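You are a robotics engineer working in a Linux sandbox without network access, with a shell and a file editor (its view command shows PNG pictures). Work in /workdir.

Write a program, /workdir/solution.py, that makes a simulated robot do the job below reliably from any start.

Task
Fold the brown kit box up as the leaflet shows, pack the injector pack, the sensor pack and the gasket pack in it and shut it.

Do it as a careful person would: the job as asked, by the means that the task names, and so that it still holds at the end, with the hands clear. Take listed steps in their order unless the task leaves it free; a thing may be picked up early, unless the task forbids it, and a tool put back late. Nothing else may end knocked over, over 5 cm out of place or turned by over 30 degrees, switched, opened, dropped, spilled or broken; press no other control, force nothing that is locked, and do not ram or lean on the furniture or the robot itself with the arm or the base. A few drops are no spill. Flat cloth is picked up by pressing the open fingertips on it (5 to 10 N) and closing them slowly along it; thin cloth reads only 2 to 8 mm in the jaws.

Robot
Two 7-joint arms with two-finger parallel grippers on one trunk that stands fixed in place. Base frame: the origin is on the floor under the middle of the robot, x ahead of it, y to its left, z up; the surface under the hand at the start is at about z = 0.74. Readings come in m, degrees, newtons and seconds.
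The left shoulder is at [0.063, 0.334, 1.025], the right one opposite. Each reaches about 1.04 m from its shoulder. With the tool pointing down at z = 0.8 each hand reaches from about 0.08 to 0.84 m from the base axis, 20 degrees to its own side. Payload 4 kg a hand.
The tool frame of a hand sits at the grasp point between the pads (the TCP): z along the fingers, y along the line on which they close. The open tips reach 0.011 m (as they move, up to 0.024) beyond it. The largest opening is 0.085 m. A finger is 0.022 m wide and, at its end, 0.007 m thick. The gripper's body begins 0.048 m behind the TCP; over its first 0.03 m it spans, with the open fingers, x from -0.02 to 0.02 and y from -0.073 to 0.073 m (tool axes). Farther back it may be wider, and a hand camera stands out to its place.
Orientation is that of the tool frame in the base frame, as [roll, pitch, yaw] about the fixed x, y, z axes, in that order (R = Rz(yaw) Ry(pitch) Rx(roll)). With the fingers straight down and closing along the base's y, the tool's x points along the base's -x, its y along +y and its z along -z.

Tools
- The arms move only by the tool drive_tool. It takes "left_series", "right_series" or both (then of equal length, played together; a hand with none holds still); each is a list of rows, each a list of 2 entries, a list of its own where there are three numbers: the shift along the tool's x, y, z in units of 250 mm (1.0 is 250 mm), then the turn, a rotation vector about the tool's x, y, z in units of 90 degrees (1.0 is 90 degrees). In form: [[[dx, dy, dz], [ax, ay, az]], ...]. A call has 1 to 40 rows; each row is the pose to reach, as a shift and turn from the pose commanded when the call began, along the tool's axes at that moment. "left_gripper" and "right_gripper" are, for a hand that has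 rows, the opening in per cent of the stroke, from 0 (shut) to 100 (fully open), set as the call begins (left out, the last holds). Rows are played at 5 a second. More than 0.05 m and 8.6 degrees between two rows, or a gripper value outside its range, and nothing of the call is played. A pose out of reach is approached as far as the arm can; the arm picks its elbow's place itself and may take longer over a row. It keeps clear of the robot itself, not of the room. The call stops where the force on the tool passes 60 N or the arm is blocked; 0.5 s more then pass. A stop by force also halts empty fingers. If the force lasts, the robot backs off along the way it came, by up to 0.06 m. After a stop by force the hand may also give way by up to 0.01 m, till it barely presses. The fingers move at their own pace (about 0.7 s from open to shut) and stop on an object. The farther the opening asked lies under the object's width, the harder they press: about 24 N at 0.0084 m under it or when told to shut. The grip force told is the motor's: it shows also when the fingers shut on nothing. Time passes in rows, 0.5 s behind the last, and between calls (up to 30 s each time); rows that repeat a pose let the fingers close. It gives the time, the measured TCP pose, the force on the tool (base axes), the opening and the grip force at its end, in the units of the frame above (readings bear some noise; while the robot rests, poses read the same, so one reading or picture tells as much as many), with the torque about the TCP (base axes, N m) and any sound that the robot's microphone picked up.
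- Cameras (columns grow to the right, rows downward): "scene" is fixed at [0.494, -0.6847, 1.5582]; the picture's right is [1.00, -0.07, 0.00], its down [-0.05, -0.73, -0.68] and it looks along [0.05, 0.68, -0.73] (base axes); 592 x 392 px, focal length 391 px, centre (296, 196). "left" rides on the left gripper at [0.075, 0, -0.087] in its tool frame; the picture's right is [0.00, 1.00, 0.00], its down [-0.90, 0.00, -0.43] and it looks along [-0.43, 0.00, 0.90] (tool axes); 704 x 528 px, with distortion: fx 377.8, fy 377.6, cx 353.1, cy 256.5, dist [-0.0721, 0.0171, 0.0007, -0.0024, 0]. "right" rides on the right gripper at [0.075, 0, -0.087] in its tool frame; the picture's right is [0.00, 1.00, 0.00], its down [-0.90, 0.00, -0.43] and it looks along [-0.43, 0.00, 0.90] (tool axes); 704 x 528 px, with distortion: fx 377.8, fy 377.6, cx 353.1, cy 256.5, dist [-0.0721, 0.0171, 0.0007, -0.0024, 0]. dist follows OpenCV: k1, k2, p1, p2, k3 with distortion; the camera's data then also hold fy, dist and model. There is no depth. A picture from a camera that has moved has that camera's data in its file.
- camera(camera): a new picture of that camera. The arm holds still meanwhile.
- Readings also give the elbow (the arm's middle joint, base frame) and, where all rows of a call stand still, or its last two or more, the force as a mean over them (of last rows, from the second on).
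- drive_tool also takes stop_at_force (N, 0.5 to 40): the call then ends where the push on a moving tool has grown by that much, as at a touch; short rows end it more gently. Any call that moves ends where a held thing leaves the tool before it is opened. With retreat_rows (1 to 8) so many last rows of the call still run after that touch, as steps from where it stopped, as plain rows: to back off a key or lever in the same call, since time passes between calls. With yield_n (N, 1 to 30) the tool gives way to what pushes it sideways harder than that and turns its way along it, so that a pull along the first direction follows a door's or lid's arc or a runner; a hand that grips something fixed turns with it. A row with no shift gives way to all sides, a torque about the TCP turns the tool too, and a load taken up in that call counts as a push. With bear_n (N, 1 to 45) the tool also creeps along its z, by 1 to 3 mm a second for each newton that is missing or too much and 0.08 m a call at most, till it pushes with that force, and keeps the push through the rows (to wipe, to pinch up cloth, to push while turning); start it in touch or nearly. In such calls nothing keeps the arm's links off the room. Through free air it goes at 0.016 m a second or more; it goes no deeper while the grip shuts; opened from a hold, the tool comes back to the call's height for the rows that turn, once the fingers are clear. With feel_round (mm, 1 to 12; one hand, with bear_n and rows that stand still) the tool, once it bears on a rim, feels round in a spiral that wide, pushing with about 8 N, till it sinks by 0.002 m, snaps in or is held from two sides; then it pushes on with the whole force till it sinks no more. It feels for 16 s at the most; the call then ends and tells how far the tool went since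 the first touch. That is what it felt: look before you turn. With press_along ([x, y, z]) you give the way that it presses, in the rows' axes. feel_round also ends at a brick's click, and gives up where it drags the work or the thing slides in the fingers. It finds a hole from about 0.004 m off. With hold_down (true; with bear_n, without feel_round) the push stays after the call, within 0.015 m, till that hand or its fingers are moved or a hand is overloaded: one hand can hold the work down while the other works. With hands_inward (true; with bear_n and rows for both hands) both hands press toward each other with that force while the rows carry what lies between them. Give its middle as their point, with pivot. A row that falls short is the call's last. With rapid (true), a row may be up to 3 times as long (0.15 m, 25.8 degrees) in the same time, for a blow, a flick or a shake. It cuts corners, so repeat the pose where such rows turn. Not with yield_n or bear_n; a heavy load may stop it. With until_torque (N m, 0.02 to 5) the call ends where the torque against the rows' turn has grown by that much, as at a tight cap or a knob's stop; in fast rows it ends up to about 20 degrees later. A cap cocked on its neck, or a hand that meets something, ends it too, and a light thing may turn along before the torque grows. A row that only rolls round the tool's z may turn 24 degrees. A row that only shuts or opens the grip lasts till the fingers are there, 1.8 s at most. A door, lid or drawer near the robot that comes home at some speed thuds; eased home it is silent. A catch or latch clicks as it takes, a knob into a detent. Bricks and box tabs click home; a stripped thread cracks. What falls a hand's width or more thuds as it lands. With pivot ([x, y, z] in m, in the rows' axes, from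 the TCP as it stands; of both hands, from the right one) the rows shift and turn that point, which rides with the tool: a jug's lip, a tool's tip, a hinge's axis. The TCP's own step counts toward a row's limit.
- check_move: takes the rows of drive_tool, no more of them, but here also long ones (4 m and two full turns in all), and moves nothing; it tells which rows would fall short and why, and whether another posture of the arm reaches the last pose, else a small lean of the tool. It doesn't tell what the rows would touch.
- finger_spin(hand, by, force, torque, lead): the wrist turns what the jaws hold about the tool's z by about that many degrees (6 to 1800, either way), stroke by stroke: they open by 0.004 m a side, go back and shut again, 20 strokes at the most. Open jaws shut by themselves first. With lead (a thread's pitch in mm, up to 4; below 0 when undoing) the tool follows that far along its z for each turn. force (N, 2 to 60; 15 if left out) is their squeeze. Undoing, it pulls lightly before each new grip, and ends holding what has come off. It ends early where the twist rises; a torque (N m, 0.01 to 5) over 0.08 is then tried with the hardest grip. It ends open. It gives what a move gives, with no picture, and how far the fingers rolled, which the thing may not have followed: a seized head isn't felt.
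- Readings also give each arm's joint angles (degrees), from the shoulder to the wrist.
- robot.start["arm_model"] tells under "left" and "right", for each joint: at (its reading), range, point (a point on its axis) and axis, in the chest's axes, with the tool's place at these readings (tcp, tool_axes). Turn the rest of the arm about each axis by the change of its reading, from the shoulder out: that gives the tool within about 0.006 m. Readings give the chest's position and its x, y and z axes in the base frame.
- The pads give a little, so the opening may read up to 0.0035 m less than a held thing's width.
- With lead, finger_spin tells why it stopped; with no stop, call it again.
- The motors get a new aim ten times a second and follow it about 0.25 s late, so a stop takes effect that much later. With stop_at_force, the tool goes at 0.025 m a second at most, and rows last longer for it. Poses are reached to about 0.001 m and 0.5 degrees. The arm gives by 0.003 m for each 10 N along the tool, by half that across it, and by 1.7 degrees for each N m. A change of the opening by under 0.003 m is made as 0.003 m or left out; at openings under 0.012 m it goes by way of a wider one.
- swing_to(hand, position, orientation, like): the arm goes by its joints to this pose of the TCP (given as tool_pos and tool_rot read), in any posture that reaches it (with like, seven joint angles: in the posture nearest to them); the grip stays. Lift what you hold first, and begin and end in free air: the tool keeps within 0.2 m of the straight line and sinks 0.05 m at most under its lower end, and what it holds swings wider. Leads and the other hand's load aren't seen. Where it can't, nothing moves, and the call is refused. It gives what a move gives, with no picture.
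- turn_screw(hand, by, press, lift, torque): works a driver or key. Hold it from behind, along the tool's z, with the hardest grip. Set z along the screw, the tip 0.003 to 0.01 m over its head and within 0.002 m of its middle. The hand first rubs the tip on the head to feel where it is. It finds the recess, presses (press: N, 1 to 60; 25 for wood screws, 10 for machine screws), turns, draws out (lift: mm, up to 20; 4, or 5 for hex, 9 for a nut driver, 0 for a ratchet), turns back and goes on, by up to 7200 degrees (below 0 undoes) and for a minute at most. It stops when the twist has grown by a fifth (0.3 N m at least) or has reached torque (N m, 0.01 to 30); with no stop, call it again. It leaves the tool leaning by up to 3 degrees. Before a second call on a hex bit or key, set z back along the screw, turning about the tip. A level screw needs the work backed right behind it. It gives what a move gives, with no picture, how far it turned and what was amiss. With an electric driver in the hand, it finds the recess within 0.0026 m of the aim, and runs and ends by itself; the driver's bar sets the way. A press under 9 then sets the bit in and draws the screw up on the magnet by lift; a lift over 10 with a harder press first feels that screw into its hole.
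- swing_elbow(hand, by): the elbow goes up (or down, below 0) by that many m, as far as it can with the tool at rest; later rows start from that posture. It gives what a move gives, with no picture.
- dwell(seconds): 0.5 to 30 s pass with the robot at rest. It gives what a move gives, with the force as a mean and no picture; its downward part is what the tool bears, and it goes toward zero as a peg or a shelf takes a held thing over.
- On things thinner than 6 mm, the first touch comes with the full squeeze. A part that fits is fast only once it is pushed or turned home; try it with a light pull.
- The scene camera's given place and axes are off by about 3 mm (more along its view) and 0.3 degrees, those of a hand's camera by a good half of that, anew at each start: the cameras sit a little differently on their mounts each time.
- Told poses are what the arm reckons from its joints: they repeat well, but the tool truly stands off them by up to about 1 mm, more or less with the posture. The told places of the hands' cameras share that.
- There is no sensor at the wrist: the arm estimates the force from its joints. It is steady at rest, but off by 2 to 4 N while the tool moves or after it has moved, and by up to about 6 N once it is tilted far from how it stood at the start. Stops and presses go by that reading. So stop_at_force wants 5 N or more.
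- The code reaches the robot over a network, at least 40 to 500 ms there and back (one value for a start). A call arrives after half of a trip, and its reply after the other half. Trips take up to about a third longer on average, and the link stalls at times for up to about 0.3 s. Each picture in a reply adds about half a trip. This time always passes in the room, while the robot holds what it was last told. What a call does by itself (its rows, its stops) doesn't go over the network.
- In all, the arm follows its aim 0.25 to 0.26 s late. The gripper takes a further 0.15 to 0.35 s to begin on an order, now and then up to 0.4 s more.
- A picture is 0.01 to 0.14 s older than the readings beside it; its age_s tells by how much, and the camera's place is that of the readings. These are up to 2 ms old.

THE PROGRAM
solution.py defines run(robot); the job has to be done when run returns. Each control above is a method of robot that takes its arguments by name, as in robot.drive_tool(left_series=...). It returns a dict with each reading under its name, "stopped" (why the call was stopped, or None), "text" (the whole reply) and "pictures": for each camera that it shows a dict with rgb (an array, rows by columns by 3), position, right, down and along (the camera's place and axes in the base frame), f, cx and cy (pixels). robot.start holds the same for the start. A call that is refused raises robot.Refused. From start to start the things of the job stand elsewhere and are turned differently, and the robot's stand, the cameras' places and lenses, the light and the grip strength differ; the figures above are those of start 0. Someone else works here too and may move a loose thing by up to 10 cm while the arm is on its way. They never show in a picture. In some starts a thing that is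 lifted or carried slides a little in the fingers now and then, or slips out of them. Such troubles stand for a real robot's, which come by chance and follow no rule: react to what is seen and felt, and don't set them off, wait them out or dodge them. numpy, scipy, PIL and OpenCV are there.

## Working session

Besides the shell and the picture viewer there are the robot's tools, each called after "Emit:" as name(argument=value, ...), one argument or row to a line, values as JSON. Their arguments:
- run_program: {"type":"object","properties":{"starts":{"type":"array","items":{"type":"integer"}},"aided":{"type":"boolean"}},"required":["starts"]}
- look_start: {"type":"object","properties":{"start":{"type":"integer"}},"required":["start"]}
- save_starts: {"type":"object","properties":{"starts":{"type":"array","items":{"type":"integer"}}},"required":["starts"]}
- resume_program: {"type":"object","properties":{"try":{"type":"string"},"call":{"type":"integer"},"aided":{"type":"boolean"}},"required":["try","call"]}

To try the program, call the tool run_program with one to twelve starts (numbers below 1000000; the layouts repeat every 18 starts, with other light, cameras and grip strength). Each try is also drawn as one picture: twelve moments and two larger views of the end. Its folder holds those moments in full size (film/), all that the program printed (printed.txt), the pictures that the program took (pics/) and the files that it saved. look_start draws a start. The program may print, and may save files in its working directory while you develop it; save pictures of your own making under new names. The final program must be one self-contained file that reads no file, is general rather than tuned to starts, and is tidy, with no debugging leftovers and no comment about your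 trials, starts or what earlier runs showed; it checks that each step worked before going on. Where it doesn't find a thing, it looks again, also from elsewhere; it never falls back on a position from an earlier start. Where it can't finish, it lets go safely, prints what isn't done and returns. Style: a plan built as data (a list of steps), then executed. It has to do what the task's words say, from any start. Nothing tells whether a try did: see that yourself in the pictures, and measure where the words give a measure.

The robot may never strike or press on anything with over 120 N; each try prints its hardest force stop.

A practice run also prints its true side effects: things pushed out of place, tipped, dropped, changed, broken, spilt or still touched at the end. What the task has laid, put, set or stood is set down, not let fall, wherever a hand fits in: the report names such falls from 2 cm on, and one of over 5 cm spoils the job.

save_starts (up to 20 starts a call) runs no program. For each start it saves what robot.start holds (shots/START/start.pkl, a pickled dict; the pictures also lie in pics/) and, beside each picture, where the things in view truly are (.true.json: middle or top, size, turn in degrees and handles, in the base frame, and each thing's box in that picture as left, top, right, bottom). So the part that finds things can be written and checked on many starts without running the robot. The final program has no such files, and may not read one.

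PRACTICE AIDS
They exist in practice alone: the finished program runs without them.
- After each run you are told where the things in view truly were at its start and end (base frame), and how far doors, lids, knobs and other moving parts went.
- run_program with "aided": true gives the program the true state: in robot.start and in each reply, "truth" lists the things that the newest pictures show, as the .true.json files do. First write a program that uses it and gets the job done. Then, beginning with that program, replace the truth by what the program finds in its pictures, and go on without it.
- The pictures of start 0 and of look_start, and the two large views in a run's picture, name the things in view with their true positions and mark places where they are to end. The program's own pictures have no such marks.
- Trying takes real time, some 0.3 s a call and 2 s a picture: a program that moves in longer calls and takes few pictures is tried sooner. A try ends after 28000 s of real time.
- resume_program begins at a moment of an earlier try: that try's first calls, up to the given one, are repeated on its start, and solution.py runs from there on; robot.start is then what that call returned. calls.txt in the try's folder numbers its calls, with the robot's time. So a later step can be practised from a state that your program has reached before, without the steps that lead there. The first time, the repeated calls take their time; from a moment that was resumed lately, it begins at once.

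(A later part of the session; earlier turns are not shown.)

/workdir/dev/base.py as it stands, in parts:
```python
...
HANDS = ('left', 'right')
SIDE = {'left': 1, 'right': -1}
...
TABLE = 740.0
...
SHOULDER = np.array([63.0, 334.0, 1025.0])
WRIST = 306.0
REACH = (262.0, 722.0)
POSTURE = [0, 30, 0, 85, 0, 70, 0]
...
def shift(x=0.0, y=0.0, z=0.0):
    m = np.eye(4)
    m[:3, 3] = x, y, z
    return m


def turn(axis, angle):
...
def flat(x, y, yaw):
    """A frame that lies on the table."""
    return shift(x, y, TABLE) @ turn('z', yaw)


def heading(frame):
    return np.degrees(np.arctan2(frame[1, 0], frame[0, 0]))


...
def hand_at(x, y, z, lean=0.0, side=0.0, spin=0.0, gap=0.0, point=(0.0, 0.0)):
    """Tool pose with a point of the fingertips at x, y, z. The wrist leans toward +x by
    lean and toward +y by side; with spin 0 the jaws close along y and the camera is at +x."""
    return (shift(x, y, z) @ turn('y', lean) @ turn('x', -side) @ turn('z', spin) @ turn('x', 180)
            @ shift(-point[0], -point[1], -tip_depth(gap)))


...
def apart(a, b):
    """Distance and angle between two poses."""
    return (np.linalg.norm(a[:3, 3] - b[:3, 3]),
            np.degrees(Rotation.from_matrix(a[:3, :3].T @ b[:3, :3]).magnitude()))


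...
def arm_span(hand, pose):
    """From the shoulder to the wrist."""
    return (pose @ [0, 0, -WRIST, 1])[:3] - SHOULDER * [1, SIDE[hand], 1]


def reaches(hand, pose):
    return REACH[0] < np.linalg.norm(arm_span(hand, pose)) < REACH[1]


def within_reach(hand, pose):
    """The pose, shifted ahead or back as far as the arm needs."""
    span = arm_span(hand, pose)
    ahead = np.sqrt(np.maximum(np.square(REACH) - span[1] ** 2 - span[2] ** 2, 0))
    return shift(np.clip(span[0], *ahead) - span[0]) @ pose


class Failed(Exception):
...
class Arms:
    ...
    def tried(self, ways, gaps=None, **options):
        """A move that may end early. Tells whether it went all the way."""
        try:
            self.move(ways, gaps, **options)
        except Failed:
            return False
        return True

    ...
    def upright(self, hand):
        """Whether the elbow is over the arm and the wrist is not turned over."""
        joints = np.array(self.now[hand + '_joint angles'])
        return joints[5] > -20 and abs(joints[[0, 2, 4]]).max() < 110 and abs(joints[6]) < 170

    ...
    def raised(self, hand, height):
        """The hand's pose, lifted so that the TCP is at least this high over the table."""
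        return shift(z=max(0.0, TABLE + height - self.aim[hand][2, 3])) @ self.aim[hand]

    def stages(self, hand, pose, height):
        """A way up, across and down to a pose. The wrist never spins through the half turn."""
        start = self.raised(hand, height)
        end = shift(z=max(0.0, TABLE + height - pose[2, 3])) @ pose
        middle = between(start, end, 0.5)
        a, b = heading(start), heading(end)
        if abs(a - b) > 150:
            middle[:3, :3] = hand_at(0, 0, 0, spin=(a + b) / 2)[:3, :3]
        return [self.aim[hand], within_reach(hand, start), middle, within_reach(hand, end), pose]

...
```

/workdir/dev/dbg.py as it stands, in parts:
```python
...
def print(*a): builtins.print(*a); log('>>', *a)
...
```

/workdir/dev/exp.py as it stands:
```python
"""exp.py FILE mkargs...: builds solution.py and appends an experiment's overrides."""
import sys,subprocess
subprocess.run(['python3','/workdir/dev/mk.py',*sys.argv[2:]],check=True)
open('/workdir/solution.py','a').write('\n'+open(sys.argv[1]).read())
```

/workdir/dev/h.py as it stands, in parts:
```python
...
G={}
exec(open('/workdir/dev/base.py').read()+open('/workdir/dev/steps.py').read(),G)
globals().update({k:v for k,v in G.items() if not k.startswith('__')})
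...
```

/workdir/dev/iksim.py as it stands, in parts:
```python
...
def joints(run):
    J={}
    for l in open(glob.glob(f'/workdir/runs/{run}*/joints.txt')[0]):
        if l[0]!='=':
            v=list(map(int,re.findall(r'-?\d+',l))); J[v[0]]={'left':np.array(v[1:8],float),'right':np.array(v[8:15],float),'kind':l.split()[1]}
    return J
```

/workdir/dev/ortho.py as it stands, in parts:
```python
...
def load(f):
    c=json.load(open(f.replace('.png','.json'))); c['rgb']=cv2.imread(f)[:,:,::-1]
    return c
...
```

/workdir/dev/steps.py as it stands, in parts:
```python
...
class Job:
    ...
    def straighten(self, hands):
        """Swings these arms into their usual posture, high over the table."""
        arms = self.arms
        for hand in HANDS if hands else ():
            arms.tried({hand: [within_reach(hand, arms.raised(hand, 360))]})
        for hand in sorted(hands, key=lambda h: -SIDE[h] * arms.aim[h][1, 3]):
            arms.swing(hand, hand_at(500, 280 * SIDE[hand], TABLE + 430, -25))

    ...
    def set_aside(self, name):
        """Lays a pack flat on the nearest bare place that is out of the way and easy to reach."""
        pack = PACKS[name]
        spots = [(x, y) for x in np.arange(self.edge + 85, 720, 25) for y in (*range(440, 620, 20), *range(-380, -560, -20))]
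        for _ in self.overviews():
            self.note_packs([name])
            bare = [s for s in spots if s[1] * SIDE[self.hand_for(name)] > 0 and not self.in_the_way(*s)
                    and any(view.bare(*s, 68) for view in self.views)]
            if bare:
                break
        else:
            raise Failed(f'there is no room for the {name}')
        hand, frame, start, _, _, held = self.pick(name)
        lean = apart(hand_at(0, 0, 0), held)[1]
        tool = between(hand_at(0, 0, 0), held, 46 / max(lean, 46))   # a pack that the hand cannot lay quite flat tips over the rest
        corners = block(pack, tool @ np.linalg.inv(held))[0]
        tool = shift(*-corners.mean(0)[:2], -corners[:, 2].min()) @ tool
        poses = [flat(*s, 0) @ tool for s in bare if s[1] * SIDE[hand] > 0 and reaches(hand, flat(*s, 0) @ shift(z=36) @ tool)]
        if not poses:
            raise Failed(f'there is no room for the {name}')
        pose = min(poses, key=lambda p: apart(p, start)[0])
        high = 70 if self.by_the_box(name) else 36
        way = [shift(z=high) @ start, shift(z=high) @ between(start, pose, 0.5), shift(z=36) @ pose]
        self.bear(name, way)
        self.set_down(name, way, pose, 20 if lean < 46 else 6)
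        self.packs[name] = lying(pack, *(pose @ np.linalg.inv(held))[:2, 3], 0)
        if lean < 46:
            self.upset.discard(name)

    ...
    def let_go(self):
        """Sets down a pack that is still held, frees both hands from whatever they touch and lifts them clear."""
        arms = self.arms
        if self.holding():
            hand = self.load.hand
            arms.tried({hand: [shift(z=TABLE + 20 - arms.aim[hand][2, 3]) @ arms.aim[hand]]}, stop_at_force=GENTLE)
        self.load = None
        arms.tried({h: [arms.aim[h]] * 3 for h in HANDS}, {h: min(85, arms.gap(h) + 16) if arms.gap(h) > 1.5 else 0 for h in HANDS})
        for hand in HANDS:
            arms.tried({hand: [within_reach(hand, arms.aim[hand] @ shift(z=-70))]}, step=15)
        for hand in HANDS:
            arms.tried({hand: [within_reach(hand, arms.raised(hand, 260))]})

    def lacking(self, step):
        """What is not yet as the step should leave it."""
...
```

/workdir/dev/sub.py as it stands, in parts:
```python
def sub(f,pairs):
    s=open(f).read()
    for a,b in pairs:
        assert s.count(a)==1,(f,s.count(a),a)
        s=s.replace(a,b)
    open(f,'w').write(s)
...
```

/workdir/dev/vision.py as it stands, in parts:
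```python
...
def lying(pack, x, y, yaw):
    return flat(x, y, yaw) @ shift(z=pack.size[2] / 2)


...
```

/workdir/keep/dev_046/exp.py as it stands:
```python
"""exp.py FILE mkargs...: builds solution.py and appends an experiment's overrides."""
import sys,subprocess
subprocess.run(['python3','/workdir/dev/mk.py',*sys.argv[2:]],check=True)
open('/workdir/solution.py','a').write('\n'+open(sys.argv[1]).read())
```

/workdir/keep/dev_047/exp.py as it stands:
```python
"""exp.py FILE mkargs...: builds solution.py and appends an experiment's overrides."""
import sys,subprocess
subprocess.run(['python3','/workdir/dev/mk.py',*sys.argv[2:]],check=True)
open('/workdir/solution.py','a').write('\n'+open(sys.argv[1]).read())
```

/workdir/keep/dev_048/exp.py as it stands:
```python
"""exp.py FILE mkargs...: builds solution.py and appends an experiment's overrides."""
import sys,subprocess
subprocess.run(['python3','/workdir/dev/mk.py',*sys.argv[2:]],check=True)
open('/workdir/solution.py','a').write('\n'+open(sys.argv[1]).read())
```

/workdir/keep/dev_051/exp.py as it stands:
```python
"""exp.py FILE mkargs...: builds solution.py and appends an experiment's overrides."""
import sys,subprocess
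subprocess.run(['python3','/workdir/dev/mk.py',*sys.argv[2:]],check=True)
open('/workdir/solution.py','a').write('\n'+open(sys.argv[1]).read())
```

```bash
cd /workdir; cat dev/vision.py; cat /tmp/x.py; cat dev/fake.py; cat dev/pl.sh dev/brief.sh dev/lg.sh; cat dev/sub.py
```

```text
# ---------------------------------------------------------------- the blank

def rectangle(length, half, end=None):
    return [(0, -half), (length, -(end or half)), (length, end or half), (0, half)]


def mirrored(outline, sign):
    return [(x, sign * y) for x, y in outline]


EAR = [(0, 51.5), (39.5, 51.5), (60, 41.5), (60, 3.2), (0, 3.2)]
WING = [(45.8, 56.3), (45.8, 138.3), (0, 157), (0, 7), (9.5, 8.8), (18.5, 13.3), (27.5, 22.3), (36.5, 35.3)]
SIDE_WALL = [(53, -83.5), (53, 83.5), (0, 83.5), (0, -83.5)]

# name: parent, a point of the crease on the parent, the way out from it, the outline, whether its first edge shows flutes.
# The box's x runs to the far side and its y to the front wall.
PANELS = {
    'base': (None, (-101.5, 0), 0, rectangle(203, 86.5), False),
    'far side': ('base', (203, 0), 0, SIDE_WALL, True),
    'near side': ('base', (0, 0), 180, SIDE_WALL, True),
    'far front ear': ('far side', (0, 83.5), 90, mirrored(EAR, -1), True),
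    'far back ear': ('far side', (0, -83.5), -90, EAR, True),
    'near front ear': ('near side', (0, -83.5), -90, EAR, True),
    'near back ear': ('near side', (0, 83.5), 90, mirrored(EAR, -1), True),
    'front wall': ('base', (101.5, 86.5), 90, rectangle(53.1, 103), False),
    'wall top': ('front wall', (53.1, 0), 0, rectangle(6.2, 101), False),
    'inner wall': ('wall top', (6.2, 0), 0, rectangle(52.7, 98.5, 96), False),
    'back wall': ('base', (101.5, -86.5), -90, rectangle(53.2, 103), False),
    'lid': ('back wall', (53.2, 0), 0, rectangle(163.3, 96.5), False),
    'far wing': ('lid', (0, 96.5), 90, mirrored(WING, -1), True),
    'near wing': ('lid', (0, -96.5), -90, WING, True),
    'flap': ('lid', (163.3, 0), 0, rectangle(47, 93, 80), False),
}
HINGES = list(PANELS)[1:]
PLACE = ['x', 'y', 'yaw']


def rocked(angle):
    """A turn about the back wall's crease that lifts the front and lowers the lid."""
    return shift(0, -86.5, CARD / 2) @ turn('x', angle) @ shift(0, 86.5, -CARD / 2)


def panel_frames(state):
    """Where each panel is. A state holds the box's place, the angle of each crease and whether the box lies rocked onto its lid."""
    frames = {None: flat(*(state[k] for k in PLACE)) @ rocked(state['on lid'] * state['back wall']) @ shift(z=CARD / 2 + state.get('z', 0))}
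    for name, (parent, hinge, outward, _, _) in PANELS.items():
        frames[name] = frames[parent] @ shift(*hinge) @ turn('z', outward) @ turn('y', -state.get(name, 0))
    return frames


def prism(frame, outline, low, high):
    return np.array([(x, y, z, 1) for z in (low, high) for x, y in outline]) @ frame[:3].T


def box_solids(frames):
    return [prism(frames[name], panel[3], -CARD / 2, CARD / 2) for name, panel in PANELS.items()]


# ---------------------------------------------------------------- the packs

Pack = namedtuple('Pack', 'size hue saturation chroma spot')
FLAT, HELD, TUMBLED = ['x', 'y', 'turn'], ['x', 'y', 'z', 'pitch'], ['x', 'y', 'z', 'turn', 'pitch', 'roll']   # how a pack is free to lie
PACKS = {
    'injector pack': Pack((90, 40, 27), (8, 29), 0.68, 0.3, (-22, -49.5)),
    'sensor pack': Pack((65, 48, 26), (110, 170), 0.35, 0.1, (-42, 17)),
    'gasket pack': Pack((75, 52, 20), (41, 65), 0.55, 0.26, (44, 8)),
}


# ---------------------------------------------------------------- pictures

class View:
    """A picture of a hand's camera, freed of distortion."""
    ZOOM = 2

    def __init__(self, picture, mount=(0, 0, 0)):
        lens = np.array([[picture['f'], 0, picture['cx']], [0, picture.get('fy', picture['f']), picture['cy']], [0, 0, 1]])
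        rgb = cv2.undistort(picture['rgb'], lens, np.array(picture.get('dist', np.zeros(5)), float)).astype(np.float32)
        self.axes = np.array([picture['right'], picture['down'], picture['along']])
        self.eye = np.multiply(picture['position'], 1000) + mount @ self.axes
        self.matrix = lens @ self.axes
        rows, columns = np.indices(rgb.shape[:2])
        across, down = abs(columns - lens[0, 2]) / lens[0, 0], (rows - lens[1, 2]) / lens[1, 1]
        self.clear = (down < 0.115) | (down < 0.5) & (across < 0.29) | (down < 0.3) & (across > 0.62)   # not behind the open fingers
        rays = np.dstack([columns, rows, np.ones_like(rows)]) @ np.linalg.inv(self.matrix).T
        self.ground = self.eye[:2] + rays[..., :2] * ((TABLE - self.eye[2]) / np.minimum(rays[..., 2:], -0.05))
        red, green, blue = cv2.split(rgb)
        self.hsv = cv2.cvtColor(cv2.GaussianBlur(rgb, (0, 0), 0.8) / 255, cv2.COLOR_RGB2HSV)
        self.warmth = (red - blue) / (red + blue + 20)
        self.shade = np.log(red + green + blue + 30)
        self.table = (abs(self.hsv[..., 0] - 207) < 22) & (self.hsv[..., 1] > 0.22) & (self.hsv[..., 2] > 0.15)
        self.card = (abs(self.hsv[..., 0] - 32) < 12) & (abs(self.hsv[..., 1] - 0.45) < 0.2)

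    def coloured(self, pack):
        hue, saturation, value = cv2.split(self.hsv)
        return (hue > pack.hue[0]) & (hue < pack.hue[1]) & (saturation > pack.saturation) & (value > 0.1)

    def vivid(self, pack):
        """Up to 1 where the colour is as strong as the pack's. Shaded card is orange too, but dull."""
        return np.clip((self.hsv[..., 1] * self.hsv[..., 2] / pack.chroma - 0.7) / 0.3, -0.6, 1)

    def pixels(self, points):
        p = (points - self.eye) @ self.matrix.T
        return p[:, :2] / np.maximum(p[:, 2:], 20)

    def weigh(self, evidence):
        """A finer map of how much each pixel speaks for the thing that is looked for, from -1 to 1."""
        return cv2.resize((np.clip(evidence, -1, 1) * self.clear).astype(np.float32), None, fx=self.ZOOM, fy=self.ZOOM)

    def outline(self, evidence, solids, margin=2):
        """The part of the map round these convex solids, and the mask of what they cover in it."""
        hulls = [cv2.convexHull(np.int32(((self.pixels(s) + 0.5) * self.ZOOM - 0.5) * 16)) for s in solids]
        corners = np.vstack(hulls)[:, 0] // 16
        low, high = np.clip([corners.min(0) - margin, corners.max(0) + margin], [[0], [1]], np.subtract(evidence.shape[::-1], [[1], [0]]))
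        part = evidence[low[1]:high[1], low[0]:high[0]]
        mask = np.zeros(part.shape, np.uint8)
        for hull in hulls:
            cv2.fillConvexPoly(mask, np.int32(hull - low * 16), 1, cv2.LINE_8, 4)
        return part, mask

    def cover(self, evidence, solids):
        part, mask = self.outline(evidence, solids)
        return cv2.mean(part, mask)[0] * cv2.countNonZero(mask) / self.ZOOM ** 2

    def contrast(self, evidence, solids):
        """How well the solids' outline follows a border in the map: 1 at best. Also the outline's length."""
        part, mask = self.outline(evidence, solids, 12)
        near, far = np.ones((5, 5), np.uint8), np.ones((15, 15), np.uint8)
        inside = part[(cv2.erode(mask, near) > cv2.erode(mask, far)) & (part != 0)]
        outside = part[(cv2.dilate(mask, far) > cv2.dilate(mask, near)) & (part != 0)]
        return ((inside > 0).mean() - (outside > 0).mean(), inside.size) if inside.size and outside.size else (0.0, 0)

    def ripple(self, a, b):
        """How strongly the flutes of a cut edge show along the line from a to b."""
        x, y = self.pixels(np.linspace(a, b, int(np.linalg.norm(b - a)))).T.astype(np.float32)[:, None]
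        wave = np.diff(cv2.remap(self.shade, x, y, cv2.INTER_LINEAR, borderMode=cv2.BORDER_REPLICATE)[0])
        return np.minimum(abs(wave), 0.2).sum()

    def bare(self, x, y, radius):
        """Whether nothing but table shows round this place."""
        near = np.linalg.norm(self.ground - [x, y], axis=2) < radius
        return near.sum() > 500 and not near[[0, -1]].any() and not near[:, [0, -1]].any() and (self.table & self.clear)[near].mean() > 0.97


def climb(score, state, names, steps):
    """Improves the named entries of a state in ever finer steps."""
    moves = [{name: 0.3 if name == 'yaw' else 1} for name in names]
    if 'back wall' in names and 'lid' in names:
        moves.append({'back wall': 1, 'lid': -1})
    best = score(state)
    for step in steps:
        for _ in range(12):
            before = best
            for move in moves:
                for sign in (1, -1):
                    trial = {**state, **{name: state[name] + sign * step * share for name, share in move.items()}}
                    value = score(trial)
                    if value > best + 0.5:
                        best, state = value, trial
                        break
            if best == before:
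                break
    return state


def find_edge(views):
    """How far ahead the blue top of the table begins, or None."""
    bins = np.arange(150, 700, 2.0)
    blue, other = 0, 0
    for view in views:
        x, ahead = view.ground[..., 0], view.clear & (abs(view.ground[..., 1]) < 450)
        blue += np.histogram(x[ahead & view.table], bins)[0]
        other += np.histogram(x[ahead & ~view.table & ~view.card], bins)[0]
    share = np.convolve(blue, np.ones(8), 'valid') / (np.convolve(blue + other, np.ones(8), 'valid') + 50)
    rise = share[8:] - share[:-8]
    return bins[rise.argmax() + 8] - 2 if rise.max() > 0.5 else None


def card_evidence(view, edge):
    """Brown card against the blue table, or against the floor in front of it."""
    on_table = view.ground[..., 0] > edge + 4
    card, table = (np.median(view.warmth[on_table & view.clear & mask]) if (on_table & view.clear & mask).sum() > 300 else usual
                   for mask, usual in ((view.card, 0.23), (view.table, -0.3)))
    ground = np.where(on_table, table, table + 0.75 * (card - table))
    return view.weigh((2 * view.warmth - card - ground) / (card - ground))


def find_box(views, edge, state, scanned=(), refined=()):
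    """Fits the blank to the pictures: its place, and creases that are searched anew or only refined. None if it does not fit."""
    maps = [card_evidence(view, edge) for view in views]
    expected = state['lid']   # from above, the lid's angle and the back wall's are hard to tell apart

    def score(trial):
        if trial['back wall'] + trial['lid'] > 183:
            return -np.inf
        frames = panel_frames(trial)
        solids = box_solids(frames)
        rims = [prism(frames[name], panel[3][:2], 0, 0)[:2] for name, panel in PANELS.items()
                if panel[4] and abs(frames[name][2, 2]) < 0.7]
        return sum(view.cover(evidence, solids) + 12 * sum(view.ripple(*rim) for rim in rims)
                   for view, evidence in zip(views, maps)) - 20 * abs(trial['lid'] - expected)

    if 'lid' not in scanned:
        rests = (0, 1) if 18 < state['back wall'] < 55 else (0,)
        state = max((climb(score, {**state, 'on lid': rest}, PLACE, (48, 24, 12, 6, 3, 1.5)) for rest in rests), key=score)
    for _ in range(2):
        if 'lid' in scanned:
            lids = [{**state, 'on lid': 0, 'back wall': back, 'lid': lid} for back in range(0, 91, 9) for lid in range(0, 100, 9)]
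            lids += [{**state, 'on lid': 1, 'back wall': back, 'lid': 0} for back in range(20, 55, 5)]
            state = climb(score, max([state] + lids, key=score), PLACE, (48, 24, 12, 6, 3))
        for name in scanned:
            angles = np.arange(-50 if name.endswith('ear') else 0, 126, 2.0)
            state = max([state] + [{**state, name: a} for a in angles], key=score)
        state = climb(score, state, PLACE + [*dict.fromkeys([*scanned, *refined])], (3, 1.5, 0.7, 0.3))
    fits = np.array([view.contrast(evidence, box_solids(panel_frames(state))) for view, evidence in zip(views, maps)])
    state['lid slope'] = state['back wall'] + state['lid']
    state['fit'] = fits[:, 0] @ fits[:, 1] / (fits[:, 1].sum() + 500)
    return state if state['fit'] > 0.6 else None


def block(pack, frame):
    """A pack's corners. Its frame sits in its middle, with x along it."""
    return [np.array([(x, y, z, 2) for x in (-1, 1) for y in (-1, 1) for z in (-1, 1)]) * (*pack.size, 1) / 2 @ frame[:3].T]


def lying(pack, x, y, yaw):
    return flat(x, y, yaw) @ shift(z=pack.size[2] / 2)


def pack_evidence(view, edge, pack):
    """The pack's colour and its pale label against table, card and other packs."""
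    other = np.any([view.coloured(p) for p in PACKS.values() if p is not pack], axis=0)
    card = cv2.morphologyEx(np.uint8(view.card), cv2.MORPH_OPEN, np.ones((7, 7), np.uint8)) > 0   # a blurred orange rim looks like card
    label = np.where((view.ground[..., 0] > edge) & (view.hsv[..., 2] > 0.25), 0.8, 0)
    return view.weigh(np.where(view.coloured(pack), view.vivid(pack), np.where(view.table | card | other, -1, label)))


def rests(pack, tumbled):
    """How a pack may lie: flat or, after a fall, also on another, leaning, on its side or on end."""
    length, width, height = pack.size
    others = [{'z': 25}, {'z': 22, 'pitch': 35}, {'z': 22, 'pitch': -35}, {'z': (width - height) / 2, 'roll': 90}, {'z': (length - height) / 2, 'pitch': 90}]
    return [{**rest, 'turn': angle} for rest in [{}] + others * tumbled for angle in range(0, 180, 45)]


def fit_pack(views, edge, pack, base, guesses, free):
    """Fits a pack's shape by the free shifts and turns from the base frame, from the best of the guesses on.
    Returns the frame, how well it is filled, and its contrast."""
    maps = [pack_evidence(view, edge, pack) for view in views]

    def frame(s):
        return base @ shift(s['x'], s['y'], s['z']) @ turn('z', s['turn']) @ turn('y', s['pitch']) @ turn('x', s['roll'])

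    def score(s):
        solid = block(pack, frame(s))
        return sum(view.cover(evidence, solid) for view, evidence in zip(views, maps))

    rough = sorted((climb(score, {**dict.fromkeys(TUMBLED, 0.0), **guess}, free, (14, 7)) for guess in guesses), key=score, reverse=True)
    best = max((climb(score, state, free, (3, 1.5, 0.7, 0.3)) for state in rough[:len(free) - 2]), key=score)
    solid = block(pack, frame(best))
    area = sum(cv2.contourArea(cv2.convexHull(np.float32(view.pixels(solid[0])))) for view in views)
    return frame(best), score(best) / area, min(view.contrast(evidence, solid)[0] for view, evidence in zip(views, maps))


def find_pack(views, edge, pack, tumbled=False):
    """The frame of a pack on the table or in the box, or None. A patch of its colour tells where to fit its shape."""
    found = []
    for view in views:
        ahead = view.clear & (view.ground[..., 0] > edge - 40) & (abs(view.ground[..., 1]) < 710)
        _, labels = cv2.connectedComponents(np.uint8(view.coloured(pack) & (view.vivid(pack) == 1) & ahead))
        sizes = np.bincount(labels[labels > 0], minlength=1)
        for seed in [seed for seed in np.argsort(-sizes)[:3] if sizes[seed] > 25]:
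            spot = view.ground[labels == seed].mean(0)
            spot += (view.eye[:2] - spot) * pack.size[2] / (view.eye[2] - TABLE)
            frame, fill, contrast = fit_pack([view], edge, pack, lying(pack, *spot, 0), rests(pack, tumbled), FLAT)
            if frame[0, 3] > edge and contrast > 0.2 and fill > 0.5:
                found.append((fill, frame))
    return max(found, key=lambda f: f[0])[1] if found else None


def find_tumbled(views, edge, pack, rough):
    """The frame of a pack that may lie in any way, from close pictures of it. One that nearly rests on a face is taken to do so."""
    base = lying(pack, *rough[:2, 3], 0)
    frame = fit_pack(views, edge, pack, base, rests(pack, True), TUMBLED)[0]
    up = abs(frame[2, :3]).argmax()
    if abs(frame[2, up]) > cos(20) and frame[2, 3] < TABLE + pack.size[up] / 2 + 10:
        rest = {**({'pitch': 90}, {'roll': 90}, {})[up], 'z': (pack.size[up] - pack.size[2]) / 2}
        frame = fit_pack(views, edge, pack, base, [{**rest, 'turn': angle} for angle in range(0, 180, 45)], FLAT)[0]
    return frame


def find_held(view, edge, pack, expected):
    """The frame of a pack between the jaws, which may have slid or tipped there."""
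    return fit_pack([view], edge, pack, expected, [{'x': x} for x in (0, -20, 20, -40, 40)], HELD)[0]
DROPS = {'inj': [(-22, 83, 90, 0), (-22, 70, 90, 0), (-22, 98, 90, 0)], 'sen': [(-42, 76, 90, 0), (-42, 88, 90, 0), (-42, 55, 90, 0)], 'gas': [(98, -10, 0, 14), (10, 10, 0, 0), (112, -10, 0, 16)]}
_bear = Job.bear
def bear(s, name, way):
    todo = DROPS.get(name[:3])
    if todo and np.linalg.norm(s.in_box(way[-1])) < 100:
        u, v, yaw, roll = todo.pop(0); h = s.load.hand
        p = s.box @ shift(u, v, 68 + PACKS[name].size[2] / 2) @ turn('z', yaw) @ turn('x', roll) @ s.load.held
        _bear(s, name, way[:-2] + [p])
        s.arms.move({h: [p] * 5}, {h: s.load.width + 8})
        t = _S['T'][name]; log('  DROPPED', name, (u, v, yaw), '->', (np.linalg.inv(s.box) @ [*np.multiply(t['centre'], 1000), 1])[:3], t['yaw'], t['tilt'])
        raise Failed('injected drop')
    _bear(s, name, way)
Job.bear = bear
"""Dry run with the IK model."""
__name__='x'
exec(open('/workdir/dev/ev.py').read())
EDGES=json.load(open('/workdir/dev/edges.json'))
class V:
    axes=np.eye(3)
    def bare(s,x,y,r): return all(np.linalg.norm(f[:2,3]-(x,y))>r+40 for f in W['packs'].values())
Arms.view=lambda s,h:V()
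W={}
def find_edge(v): return W['edge']
def find_box(v,e,st,scanned=(),refined=()): return {**st,'fit':1,'z':0,'lid slope':st['back wall']+st['lid']}
def find_held(v,e,p,x): return x
def find_pack(v,e,p,t=0): return W['packs'][[n for n in PACKS if PACKS[n] is p][0]]
def _search(s): s.state.update(W['box']); return True
Job.search=_search; np.linalg.lstsq=lambda *a,**k:(np.zeros(8),[0])
_sd=Job.set_down
def sd(s,name,way,pose,room):
    _sd(s,name,way,pose,room); W['packs'][name]=lying(PACKS[name],pose[0,3],pose[1,3],0); W['log'].append(f'{name[:3]}>{pose[:2,3]}')
Job.set_down=sd
_co=Job.carry_out
def co(s,step):
    R.gaps=[]; r=s.arms.robot; r.trace={h:[] for h in HANDS}; r.poses={h:[] for h in HANDS}; _co(s,step); s.state.update(AFTER.get(step.title,{}))
    if R.gaps and min(R.gaps)[0]<float(os.environ.get('CL',20)): print(f'\n    {step.title}: clear {min(R.gaps)[0]:.0f}',*min(R.gaps)[1:],end='')
    for h in HANDS:
        T=np.array(r.trace[h])
        if len(T):
            D=[np.linalg.norm(arm_span(h,p)) for p in r.poses[h]]
            if T[:,5].min()<0 or T[:,7].max()>1.5 or T[:,8].max()>35 or abs(T[:,6]).max()>172 or max(D)>728 or min(D)<252:
                print(f'    {step.title} {h}: j6>{T[:,5].min():.0f} j7 {abs(T[:,6]).max():.0f} err {T[:,7].max():.0f} dq {T[:,8].max():.0f} at',T[T[:,8].argmax(),:7],f'd[{min(D):.0f},{max(D):.0f}]')
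Job.carry_out=co
for n in map(int,sys.argv[1:] or range(18)):
    T={}
    for f in glob.glob(f'/workdir/shots/{n}/pics/*.true.json'):
        d=json.load(open(f)); T.update({t['name']:t for t in (d if isinstance(d,list) else d['things'])})
    c=T['brown kit box']; W.update(log=[],edge=round(EDGES[str(n)]/50)*50+3,box=dict(x=c['centre'][0]*1000,y=c['centre'][1]*1000,yaw=c['yaw']%360-180),packs={k:lying(PACKS[k],T[k]['centre'][0]*1000,T[k]['centre'][1]*1000,T[k]['yaw']) for k in PACKS})
    st=pickle.load(open(f'/workdir/shots/{n}/start.pkl','rb'))
    r=R({h:st[h+'_joint angles'] for h in HANDS}); print('---',n,'edge',W['edge'],end=' '); run(r); print(f'   t={r.t:.0f} calls={r.calls}',*W['log'])
#!/bin/bash
/workdir/dev/lg.sh "$@" | grep -v "^ off \|^ slid\|^ front\|^ based" | sed -E 's/(FBE|NBE|IW|WT|FWG|NWG|F|BW|L)=[-0-9/]+ //g; s/\| given.*\| true/| true/; s/ t=[0-9]+//; s/; the commanded.*//'
#!/bin/bash
# brief.sh RUN: one block for each start of a run
for d in /workdir/runs/$1*; do r=$(basename $d); echo "--- $r"
/workdir/dev/lg.sh $r | grep -E "^ !|>>|NONE|Traceback|Error" | grep -v "held-left\|click, click\|is folded, packed" | cut -c1-150
/workdir/dev/lg.sh $r "fold the back wall" | grep -E "^ (folded|up|push|wait) " | sed -E 's/(FBE|NBE|IW|WT)=[0-9/]+ //g; s/ box.*//; s/#[0-9]+ t=[0-9]+ //' | awk '{printf "%s;",$0} END {print ""}' | sed -E 's/(FWG|NWG)=9[0-9] ?//g' | cut -c1-230
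grep -o "fit .* at" $d/log.txt | awk '{print $4}' | sort -n | head -1
done
#!/bin/bash
# lg.sh RUN [from-title]
f=$(ls -d /workdir/runs/$1*/log.txt | head -1)
grep -v "STATE" $f | sed -n "/^== ${2:-}/,\$p" | sed -E 's/\[[0-9.]+s\]//; s/ tilt 0//; s/(FFE|NFE|FW|WT|IW|FS|NS)=(90|89|88|91|92|87)(\/(8[7-9]|9[0-2]))? //g; s/  +/ /g; s/stopped in row ([0-9]+) \((l|r)[a-z]* hand\): the held thing left.*/held-left \2\1/' | cut -c1-210
def sub(f,pairs):
    s=open(f).read()
    for a,b in pairs:
        assert s.count(a)==1,(f,s.count(a),a)
        s=s.replace(a,b)
    open(f,'w').write(s)
def cut(f,start,end,new):
    s=open(f).read(); i=s.index(start); j=s.index(end,i) if end else len(s)
    open(f,'w').write(s[:i]+new+s[j:])
```

```bash
cd /workdir; ls runs | tail -8; cat dev/lg.sh >/dev/null; dev/pl.sh 057 | tail -50; tail -30 runs/057*/joints.txt; python3 - <<'E'
import pickle
s=pickle.load(open('/workdir/shots/0/start.pkl','rb'))
for h in ('left','right'):
    print(h,[ (j['range']) for j in s['arm_model'][h]['joints']] if isinstance(s['arm_model'][h],dict) and 'joints' in s['arm_model'][h] else s['arm_model'][h])
E
```

```text
050_start46
051_start46
052_start46
053_start46
054_start46
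055_start46
056_start46
057_start46
== pack the injector pack #195 edge=354.0
 fit #205 0.91 at (130,59,-0.4) err (1.0,-0.3,-0.4) 
 packs inj [703. 376.5] e[-0. -0.5 -0.7]
 held #210 box [-1. 0.3] 0.4 l[ 0 -1 0]g39.2 r[-1 0 -1]g84.8
 held #211 [663.6 355.3 783.7] yaw -152 pitch 88 roll 0 | true [655. 351. 754.] 29.0 0
 packs inj [655.8 350.5] e[ 0.8 -0.5 0.5]
 packs inj [655.4 350.3] e[ 0.4 -0.7 -0. ]
 tumbled #219 [655.4 350.3 753.5] yaw 29 pitch -0 roll 0 | true [655. 351. 753.] 29.0 0
 held #222 box [-1. 0.3] 0.4 l[1 1 0]g39.2 r[-1 -1 -2]g84.8
 held #223 [654.7 350.3 752.4] yaw 29 pitch 0 roll 0 | true [655. 351. 754.] 29.0 0
 DROPPED injector pack (-22, 83, 90) -> [-17. 123.2 41. ] 84.0 44
>> pack the injector pack: injected drop
 fit #233 0.85 at (130,59,-0.5) err (1.3,0.0,-0.5) 
 packs inj [465.2 182.3] e[-2.8 0.3 -4.4]
 packs inj [467.6 181.6] e[-0.4 -0.4 0.7]
 packs inj [467.8 187.7] e[-0.2 5.7 0.1]
 tumbled #240 [467.2 182.4 783.6] yaw 83 pitch 44 roll -2 | true [468. 182. 781.] 84.0 44
 held #243 box [-1.3 -0. ] 0.5 l[1 1 0]g39.6 r[-1 0 -1]g84.8
 held #244 [466.1 182.2 782.9] yaw -97 pitch -44 roll 2 | true [467. 183. 781.] 84.0 44
 down #246 box [-1.3 -0. ] 0.5 l[-2 1 6]g39.2 r[-2 0 0]g84.8
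 ! #247 left hand out of reach, approached as far as the arm can: row 6 (row 6: joint 6 at its end (1 is at the shoulder); short by 0.015 m and 1.0 degrees)
>> pack the injector pack: a pose was out of reach
 ! #249 left hand out of reach, approached as far as the arm can: row 1 (row 1: joint 6 at its end (1 is at the shoulder); short by 0.008 m and 1.0 degrees)
 ! #251 left hand out of reach, approached as far as the arm can: row 1 (row 1: joint 6 at its end (1 is at the shoulder); short by 0.031 m and 0.0 degrees)
 ! #253 left hand out of reach, approached as far as the arm can: row 1 (row 1: joint 6 at its end (1 is at the shoulder); short by 0.024 m and 1.0 degrees)
>> pack the injector pack: a pose was out of reach
 ! #255 left hand out of reach, approached as far as the arm can: row 1 (row 1: joint 6 at its end (1 is at the shoulder); short by 0.009 m and 0.0 degrees)
 ! #257 left hand out of reach, approached as far as the arm can: row 1 (row 1: joint 6 at its end (1 is at the shoulder); short by 0.038 m and 1.0 degrees)
 ! #259 left hand out of reach, approached as far as the arm can: row 1 (row 1: joint 6 at its end (1 is at the shoulder); short by 0.031 m and 1.0 degrees)
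>> pack the injector pack: a pose was out of reach
 ! #261 left hand out of reach, approached as far as the arm can: row 1 (row 1: joint 6 at its end (1 is at the shoulder); short by 0.009 m and 1.0 degrees)
 ! #262 right hand out of reach, approached as far as the arm can: row 5 (row 5: joint 6 at its end (1 is at the shoulder); short by 0.006 m and 0.0 degrees)
 ! #263 left hand out of reach, approached as far as the arm can: row 1 (row 1: joint 6 at its end (1 is at the shoulder); short by 0.031 m and 1.0 degrees)
 ! #265 left hand out of reach, approached as far as the arm can: row 1 (row 1: joint 6 at its end (1 is at the shoulder); short by 0.022 m and 0.0 degrees)
>> pack the injector pack: a pose was out of reach
 ! #267 left hand out of reach, approached as far as the arm can: row 1 (row 1: joint 6 at its end (1 is at the shoulder); short by 0.011 m and 0.0 degrees)
 ! #268 right hand out of reach, approached as far as the arm can: row 1 (row 1: joint 6 at its end (1 is at the shoulder); short by 0.004 m and 1.0 degrees)
 ! #269 left hand out of reach, approached as far as the arm can: row 1 (row 1: joint 6 at its end (1 is at the shoulder); short by 0.028 m and 0.0 degrees)
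 ! #272 left hand out of reach, approached as far as the arm can: row 1 (row 1: joint 6 at its end (1 is at the shoulder); short by 0.011 m and 0.0 degrees)
 ! #273 right hand out of reach, approached as far as the arm can: row 1 (row 1: joint 6 at its end (1 is at the shoulder); short by 0.006 m and 1.0 degrees)
 ! #274 left hand out of reach, approached as far as the arm can: row 1 (row 1: joint 6 at its end (1 is at the shoulder); short by 0.039 m and 1.0 degrees)
>> Stopped (pack the injector pack). Not done: pack the injector pack; pack the sensor pack; pack the gasket pack
246 drive [ -1  77  29  39 -16 110  20] [-3 19  6 83 -2 77  8]
247 drive [ -6  75  14  31  -4 118  14] [-3 19  6 83 -2 77  8]
248 drive [ -6  75  14  31  -4 118  14] [-3 19  6 83 -2 77  8]
249 drive [ -6  74  14  31  -4 117  14] [-3 19  6 83 -2 77  8]
250 drive [ -6  74  14  31  -4 117  14] [-3 18  6 72 -2 90  8]
251 drive [ -6  73  14  32  -4 118  15] [-3 18  6 72 -2 90  8]
252 drive [ -6  73  14  32  -4 118  15] [-3 18  6 72 -2 90  8]
253 drive [ -6  71  14  33  -3 117  15] [-3 18  6 72 -2 90  8]
254 drive [ -6  71  14  33  -3 117  15] [-3 18  6 72 -2 90  8]
255 drive [ -6  71  14  33  -3 118  15] [-3 18  6 72 -2 90  8]
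256 drive [ -6  71  14  33  -3 118  15] [ -3  19   6  58  -2 103   8]
257 drive [ -6  70  14  33  -3 117  15] [ -3  19   6  58  -2 103   8]
258 drive [ -6  70  14  33  -3 118  15] [ -3  19   6  58  -2 103   8]
259 drive [ -6  69  14  33  -3 118  15] [ -3  19   6  58  -2 103   8]
260 drive [ -6  69  14  33  -3 118  15] [ -3  19   6  58  -2 103   8]
261 drive [ -6  68  14  33  -3 118  15] [ -3  19   6  58  -2 103   8]
262 drive [ -6  68  14  33  -3 118  15] [ -7  24   0  39   0 118   6]
263 drive [ -6  67  14  34  -3 118  15] [ -7  24   0  39   0 118   7]
264 drive [ -6  67  14  34  -3 118  15] [ -7  24   0  39   0 118   7]
265 drive [ -6  66  14  34  -3 118  15] [ -7  24   0  39   0 118   7]
266 drive [ -6  66  14  34  -3 118  15] [ -7  24   0  39   0 118   7]
267 drive [ -5  66  14  34  -3 118  15] [ -7  24   0  39   0 118   7]
268 drive [ -5  66  14  34  -3 118  15] [ -3  22   8  39  -3 118   9]
269 drive [ -6  65  14  34  -3 118  15] [ -3  22   8  39  -3 118   9]
270 drive [ -6  65  14  34  -3 118  15] [ -3  22   8  39  -3 118   9]
271 drive [ -6  65  14  34  -3 118  15] [ -3  22   8  39  -3 118   9]
272 drive [ -6  65  14  34  -3 118  15] [ -3  22   8  39  -3 118   9]
273 drive [ -6  65  14  34  -3 118  15] [ -4  21   8  39  -4 118   9]
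274 drive [ -5  64  14  35  -2 118  15] [ -4  21   8  39  -4 118   9]
275 drive [ -5  64  14  35  -2 118  15] [ -4  21   8  39  -4 118   9]
left {'at': [39.8, 27.78, 64.31, 83.69, -25.0, 83.99, -155.53], 'range': [[-175.0, 175.0], [-126.0, 126.0], [-175.0, 175.0], [2.0, 145.0], [-175.0, 175.0], [-117.0, 117.0], [-175.0, 175.0]], 'point': [[0.06, 0.33, -0.1284], [0.0634, 0.3341, 0.0], [0.1429, 0.2763, 0.1861], [0.2203, 0.2081, 0.3696], [0.4112, 0.2885, 0.3453], [0.5072, 0.3319, 0.3343], [0.5075, 0.3318, 0.1669]], 'axis': [[0.0, 0.0, -1.0], [0.6401, 0.7683, 0.0], [0.3581, -0.2983, 0.8848], [-0.3351, 0.8434, 0.42], [0.9056, 0.4113, -0.1036], [-0.4136, 0.9105, -0.0004], [0.0011, 0.0001, -1.0]], 'slides': [False, False, False, False, False, False, False], 'tcp': [0.5076, 0.3318, 0.0248], 'tool_axes': [[-1.0, 0.0007, -0.0011], [0.0007, 1.0, 0.0001], [0.0011, 0.0001, -1.0]]}
right {'at': [21.7, 27.22, -20.3, 81.08, 9.54, 73.37, 137.32], 'range': [[-175.0, 175.0], [-126.0, 126.0], [-175.0, 175.0], [2.0, 145.0], [-175.0, 175.0], [-117.0, 117.0], [-175.0, 175.0]], 'point': [[0.06, -0.33, -0.1284], [0.062, -0.335, 0.0], [0.1537, -0.3053, 0.1871], [0.2391, -0.2649, 0.3752], [0.382, -0.1248, 0.3166], [0.4565, -0.0558, 0.2863], [0.4564, -0.0557, 0.1189]], 'axis': [[0.0, 0.0, 1.0], [-0.3698, 0.9291, 0.0], [-0.425, -0.1691, -0.8893], [-0.6335, 0.7573, 0.1587], [-0.7047, -0.6494, 0.2858], [-0.6777, 0.7354, -0.0001], [-0.0004, -0.0002, 1.0]], 'slides': [False, False, False, False, False, False, False], 'tcp': [0.4565, -0.0556, -0.0232], 'tool_axes': [[-1.0, 0.0004, -0.0004], [0.0004, 1.0, 0.0002], [0.0004, 0.0002, -1.0]]}
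```

```bash
cd /workdir; cp -r dev keep/dev_057; python3 - <<'E'
import sys; sys.path.insert(0,'dev')
from sub import *
sub('dev/base.py',[
("WRIST = 306.0\n","UPPER_ARM, FOREARM, WRIST = 421.0, 314.0, 306.0\n"),
('''def reaches(hand, pose):
    return REACH[0] < np.linalg.norm(arm_span(hand, pose)) < REACH[1]
''','''def wrist_bend(hand, pose):
    """The angle between the forearm and the fingers, with the elbow up."""
    span = arm_span(hand, pose)
    length = np.linalg.norm(span)
    drop = np.degrees(np.arccos((FOREARM ** 2 + length ** 2 - UPPER_ARM ** 2) / (2 * FOREARM * length)) - np.arcsin(span[2] / length))
    forearm = turn('z', np.degrees(np.arctan2(span[1], span[0]))) @ turn('y', drop)
    return np.degrees(np.arccos(forearm[:3, 0] @ pose[:3, 2]))


def reaches(hand, pose):
    return REACH[0] < np.linalg.norm(arm_span(hand, pose)) < REACH[1] and wrist_bend(hand, pose) < 105
'''),
("return joints[5] > -20 and","return -20 < joints[5] < 114 and"),
('''    def stages(self, hand, pose, height):''','''    def lift(self, hand, height):
        """Raises a hand as far as it goes. If its wrist is at its end, it turns upright on the way."""
        pose = self.raised(hand, height)
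        if not self.tried({hand: [within_reach(hand, pose)]}):
            self.tried({hand: [within_reach(hand, hand_at(*pose[:3, 3], spin=heading(pose)))]})

    def stages(self, hand, pose, height):'''),
])
sub('dev/steps.py',[
("            arms.tried({hand: [within_reach(hand, arms.raised(hand, 360))]})\n","            arms.lift(hand, 360)\n"),
('''        for hand in HANDS:
            arms.tried({hand: [within_reach(hand, arms.aim[hand] @ shift(z=-70))]}, step=15)
        for hand in HANDS:
            arms.tried({hand: [within_reach(hand, arms.raised(hand, 260))]})
''','''        for hand in HANDS:
            if arms.aim[hand][2, 3] < TABLE + 240:
                arms.tried({hand: [within_reach(hand, arms.aim[hand] @ shift(z=-70))]}, step=15)
        for hand in HANDS:
            arms.lift(hand, 260)
'''),
('''        poses = [flat(*s, 0) @ tool for s in bare if s[1] * SIDE[hand] > 0 and reaches(hand, flat(*s, 0) @ shift(z=36) @ tool)]
        if not poses:
            raise Failed(f'there is no room for the {name}')
        pose = min(poses, key=lambda p: apart(p, start)[0])
''','''        places = [(*s, yaw) for s in bare for yaw in (0, np.copysign(90, heading(start))) if s[1] * SIDE[hand] > 0
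                  and all(reaches(hand, flat(*s, yaw) @ shift(z=z) @ tool) for z in (0, 36 + lean))]
        if not places:
            raise Failed(f'there is no room for the {name}')
        x, y, yaw = min(places, key=lambda p: (abs(p[2]), apart(flat(*p), start)[0]))
        pose = flat(x, y, yaw) @ tool
'''),
("lying(pack, *(pose @ np.linalg.inv(held))[:2, 3], 0)","lying(pack, x, y, yaw)"),
])
E
cat dev/ev.py | head -42; CL=35 python3 dev/fake.py 2>&1 | tail -40
```

```text
exec(open('/workdir/dev/iksim.py').read())
import warnings; warnings.simplefilter('ignore')
inspect.stack=lambda c=0,_f=sys._getframe: [type('F',(),{'function':f.f_code.co_name}) for f in iter((lambda box=[_f(1)]: (box.append(box[-1].f_back if box[-1] else None), box[-2])[1]),None)]
Arms.view=lambda s,h:None
AFTER={'fold the far side up':{'far side':90,'far front ear':-22,'far back ear':-22},'fold the far wing in':{'far wing':96},
 'fold the near side up':{'near side':91,'near front ear':-35,'near back ear':-35},'fold the near wing in':{'near wing':97},
 'turn two ears in':{'near front ear':88,'far back ear':88},'turn the other ears in':{'far front ear':88,'near back ear':88},
 'fold the tuck flap in':{'flap':60},'fold the front wall up':{'front wall':50,'wall top':56,'inner wall':23},
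 'roll the inner wall in':{'front wall':90,'wall top':90,'inner wall':90},'fold the back wall up':{'back wall':33}}
_C={}
def viewposes(x,y): return {h:within_reach(h,flat(x,y,0)@hand_at(20,125*SIDE[h],280)) for h in HANDS}
def trial(title,edge,sw=0,station=None,yaw=0,act=None,**how):
    st=[s for s in PLAN if s.title==title][0]; k=PLAN.index(st)
    station=station or next(s.station for s in PLAN[k::-1] if s.station)
    x,y=edge+station[0],np.interp(edge,(300,450),station[1:]); V=viewposes(x,y)
    key=(x,y,sw)
    if key not in _C: _C[key]={h:solve(h,V[h],sw) for h in HANDS}
    r=R(_C[key]); j=Job(r); j.edge=edge; j.state.update(x=x,y=y,yaw=yaw)
    for s in PLAN[:k]: j.state.update(AFTER.get(s.title,{}))
    (act or st.action)(j,**{**st.how,**how}); j.take_views(V)
    return r
def summary(r,hands=HANDS):
    out=''
    for h in hands:
        T=np.array(r.trace[h]); bad=T[:,5].min()<12 or abs(T[:,6]).max()>165 or T[:,3].max()>142 or T[:,7].max()>1 or T[:,8].max()>25
        out+=f' {h[0]}{"*" if bad else " "}j6>{T[:,5].min():4.0f} j7[{T[:,6].min():4.0f},{T[:,6].max():4.0f}] j4<{T[:,3].max():3.0f} j2<{abs(T[:,1]).max():3.0f} dq{T[:,8].max():3.0f} sw{swivel(h,r.q[h]):4.0f}|'
    return out
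if __name__=='__main__':
  for s in PLAN:
    if (s.title in AFTER or 'shut' in s.title) and (len(sys.argv)<2 or any(a in s.title for a in sys.argv[1:])):
        print(s.title)
        for edge in (300,350,400,450): print('  ',edge,summary(trial(s.title,edge)))
def smin(h,q):
    p1,R1,P,A=ARM[h].fk(q); return np.linalg.svd(np.vstack([np.cross(A,p1-P).T/400,A.T]),compute_uv=False)[-1]
def robust(title,edge,station=None,hands=HANDS,cases=((0,0,0,0),(6,-5,15,2),(-6,-5,-15,-2),(6,5,-15,2),(-6,5,15,-2)),**how):
    st=[s for s in PLAN if s.title==title][0]; station=station or next(s.station for s in PLAN[PLAN.index(st)::-1] if s.station)
    rs=[trial(title,edge,sw,(station[0]+dx,station[1]+dy,station[2]+dy),yaw,**how) for sw,dx,dy,yaw in cases]; out=''
    for h in hands:
        T=np.vstack([r.trace[h] for r in rs]); sm=min(smin(h,q[:7]) for q in T if q[3]>60 or q is T[0] or 0) if (T[:,3]>60).any() else 0; flips=sum(r.q[h][5]<0 or abs(r.q[h][4])>90 for r in rs)
        D=[np.linalg.norm(arm_span(h,p)) for r in rs for p in r.poses[h]]
        out+=f' {h[0]} d[{min(D):.0f},{max(D):.0f}] s{sm*100:3.0f} j6>{T[:,5].min():3.0f} j7 {abs(T[:,6]).max():3.0f} dq{T[:,8].max():3.0f}'+(f' FLIP{flips}' if flips else '')+(f' ERR{T[:,7].max():.0f}' if T[:,7].max()>1.5 else '')+'|'
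    return out
--- 0 edge 403 The box is folded, packed and shut.
   t=529 calls=183 gas>[ 488. -440.] inj>[713. 460.] inj>[511.  -0.] sen>[491.  66.] gas>[577.  57.]
--- 1 edge 353 The box is folded, packed and shut.
   t=504 calls=172 gas>[ 513. -380.] inj>[461.  10.] sen>[441.  76.] gas>[527.  67.]
--- 2 edge 353 The box is folded, packed and shut.
   t=531 calls=184 inj>[588. 480.] sen>[463. 440.] inj>[461.  10.] sen>[441.  76.] gas>[527.  67.]
--- 3 edge 403 The box is folded, packed and shut.
   t=528 calls=183 sen>[513. 460.] inj>[709. 440.] inj>[511.  -0.] sen>[491.  66.] gas>[577.  57.]
--- 4 edge 303 The box is folded, packed and shut.
   t=498 calls=171 sen>[388. 440.] inj>[411.  20.] sen>[391.  86.] gas>[477.  77.]
--- 5 edge 353 The box is folded, packed and shut.
   t=523 calls=181 gas>[ 538. -380.] inj>[686. 520.] inj>[461.  10.] sen>[441.  76.] gas>[527.  67.]
--- 6 edge 303 The box is folded, packed and shut.
   t=508 calls=173 sen>[413. 440.] inj>[411.  20.] sen>[391.  86.] gas>[477.  77.]
--- 7 edge 453 The box is folded, packed and shut.
   t=506 calls=172 inj>[563. 440.] inj>[561. -10.] sen>[541.  57.] gas>[627.  48.]
--- 8 edge 403 The box is folded, packed and shut.
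   t=532 calls=183 inj>[688. 440.] sen>[513. 440.] inj>[511.  -0.] sen>[491.  66.] gas>[577.  57.]
--- 9 edge 403 The box is folded, packed and shut.
   t=508 calls=174 gas>[ 563. -440.] inj>[511.  -0.] sen>[491.  66.] gas>[577.  57.]
--- 10 edge 353 The box is folded, packed and shut.
   t=485 calls=163 inj>[461.  10.] sen>[441.  76.] gas>[527.  67.]
--- 11 edge 353 The box is folded, packed and shut.
   t=523 calls=182 sen>[438. 520.] gas>[ 538. -380.] inj>[461.  10.] sen>[441.  76.] gas>[527.  67.]
--- 12 edge 403 The box is folded, packed and shut.
   t=522 calls=181 inj>[707. 540.] inj>[511.  -0.] sen>[491.  66.] gas>[ 709. -380.] gas>[577.  57.]
--- 13 edge 353 The box is folded, packed and shut.
   t=533 calls=185 inj>[638. 480.] sen>[488. 440.] inj>[461.  10.] sen>[441.  76.] gas>[527.  67.]
--- 14 edge 403 The box is folded, packed and shut.
   t=530 calls=182 inj>[663. 440.] sen>[488. 440.] inj>[511.  -0.] sen>[491.  66.] gas>[577.  57.]
--- 15 edge 453 The box is folded, packed and shut.
   t=525 calls=181 inj>[688. 440.] sen>[563. 440.] inj>[561. -10.] sen>[541.  57.] gas>[627.  48.]
--- 16 edge 403 The box is folded, packed and shut.
   t=512 calls=173 sen>[638. 440.] inj>[511.  -0.] sen>[491.  66.] gas>[577.  57.]
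--- 17 edge 403 The box is folded, packed and shut.
   t=508 calls=174 sen>[538. 460.] inj>[511.  -0.] sen>[491.  66.] gas>[577.  57.]
```

```bash
cd /workdir; python3 dev/exp.py /tmp/x.py "resume=049_start46:pack the inj" "last=pack the gasket pack"
```

```text
resume 049_start46 call 195
1343 lines
```

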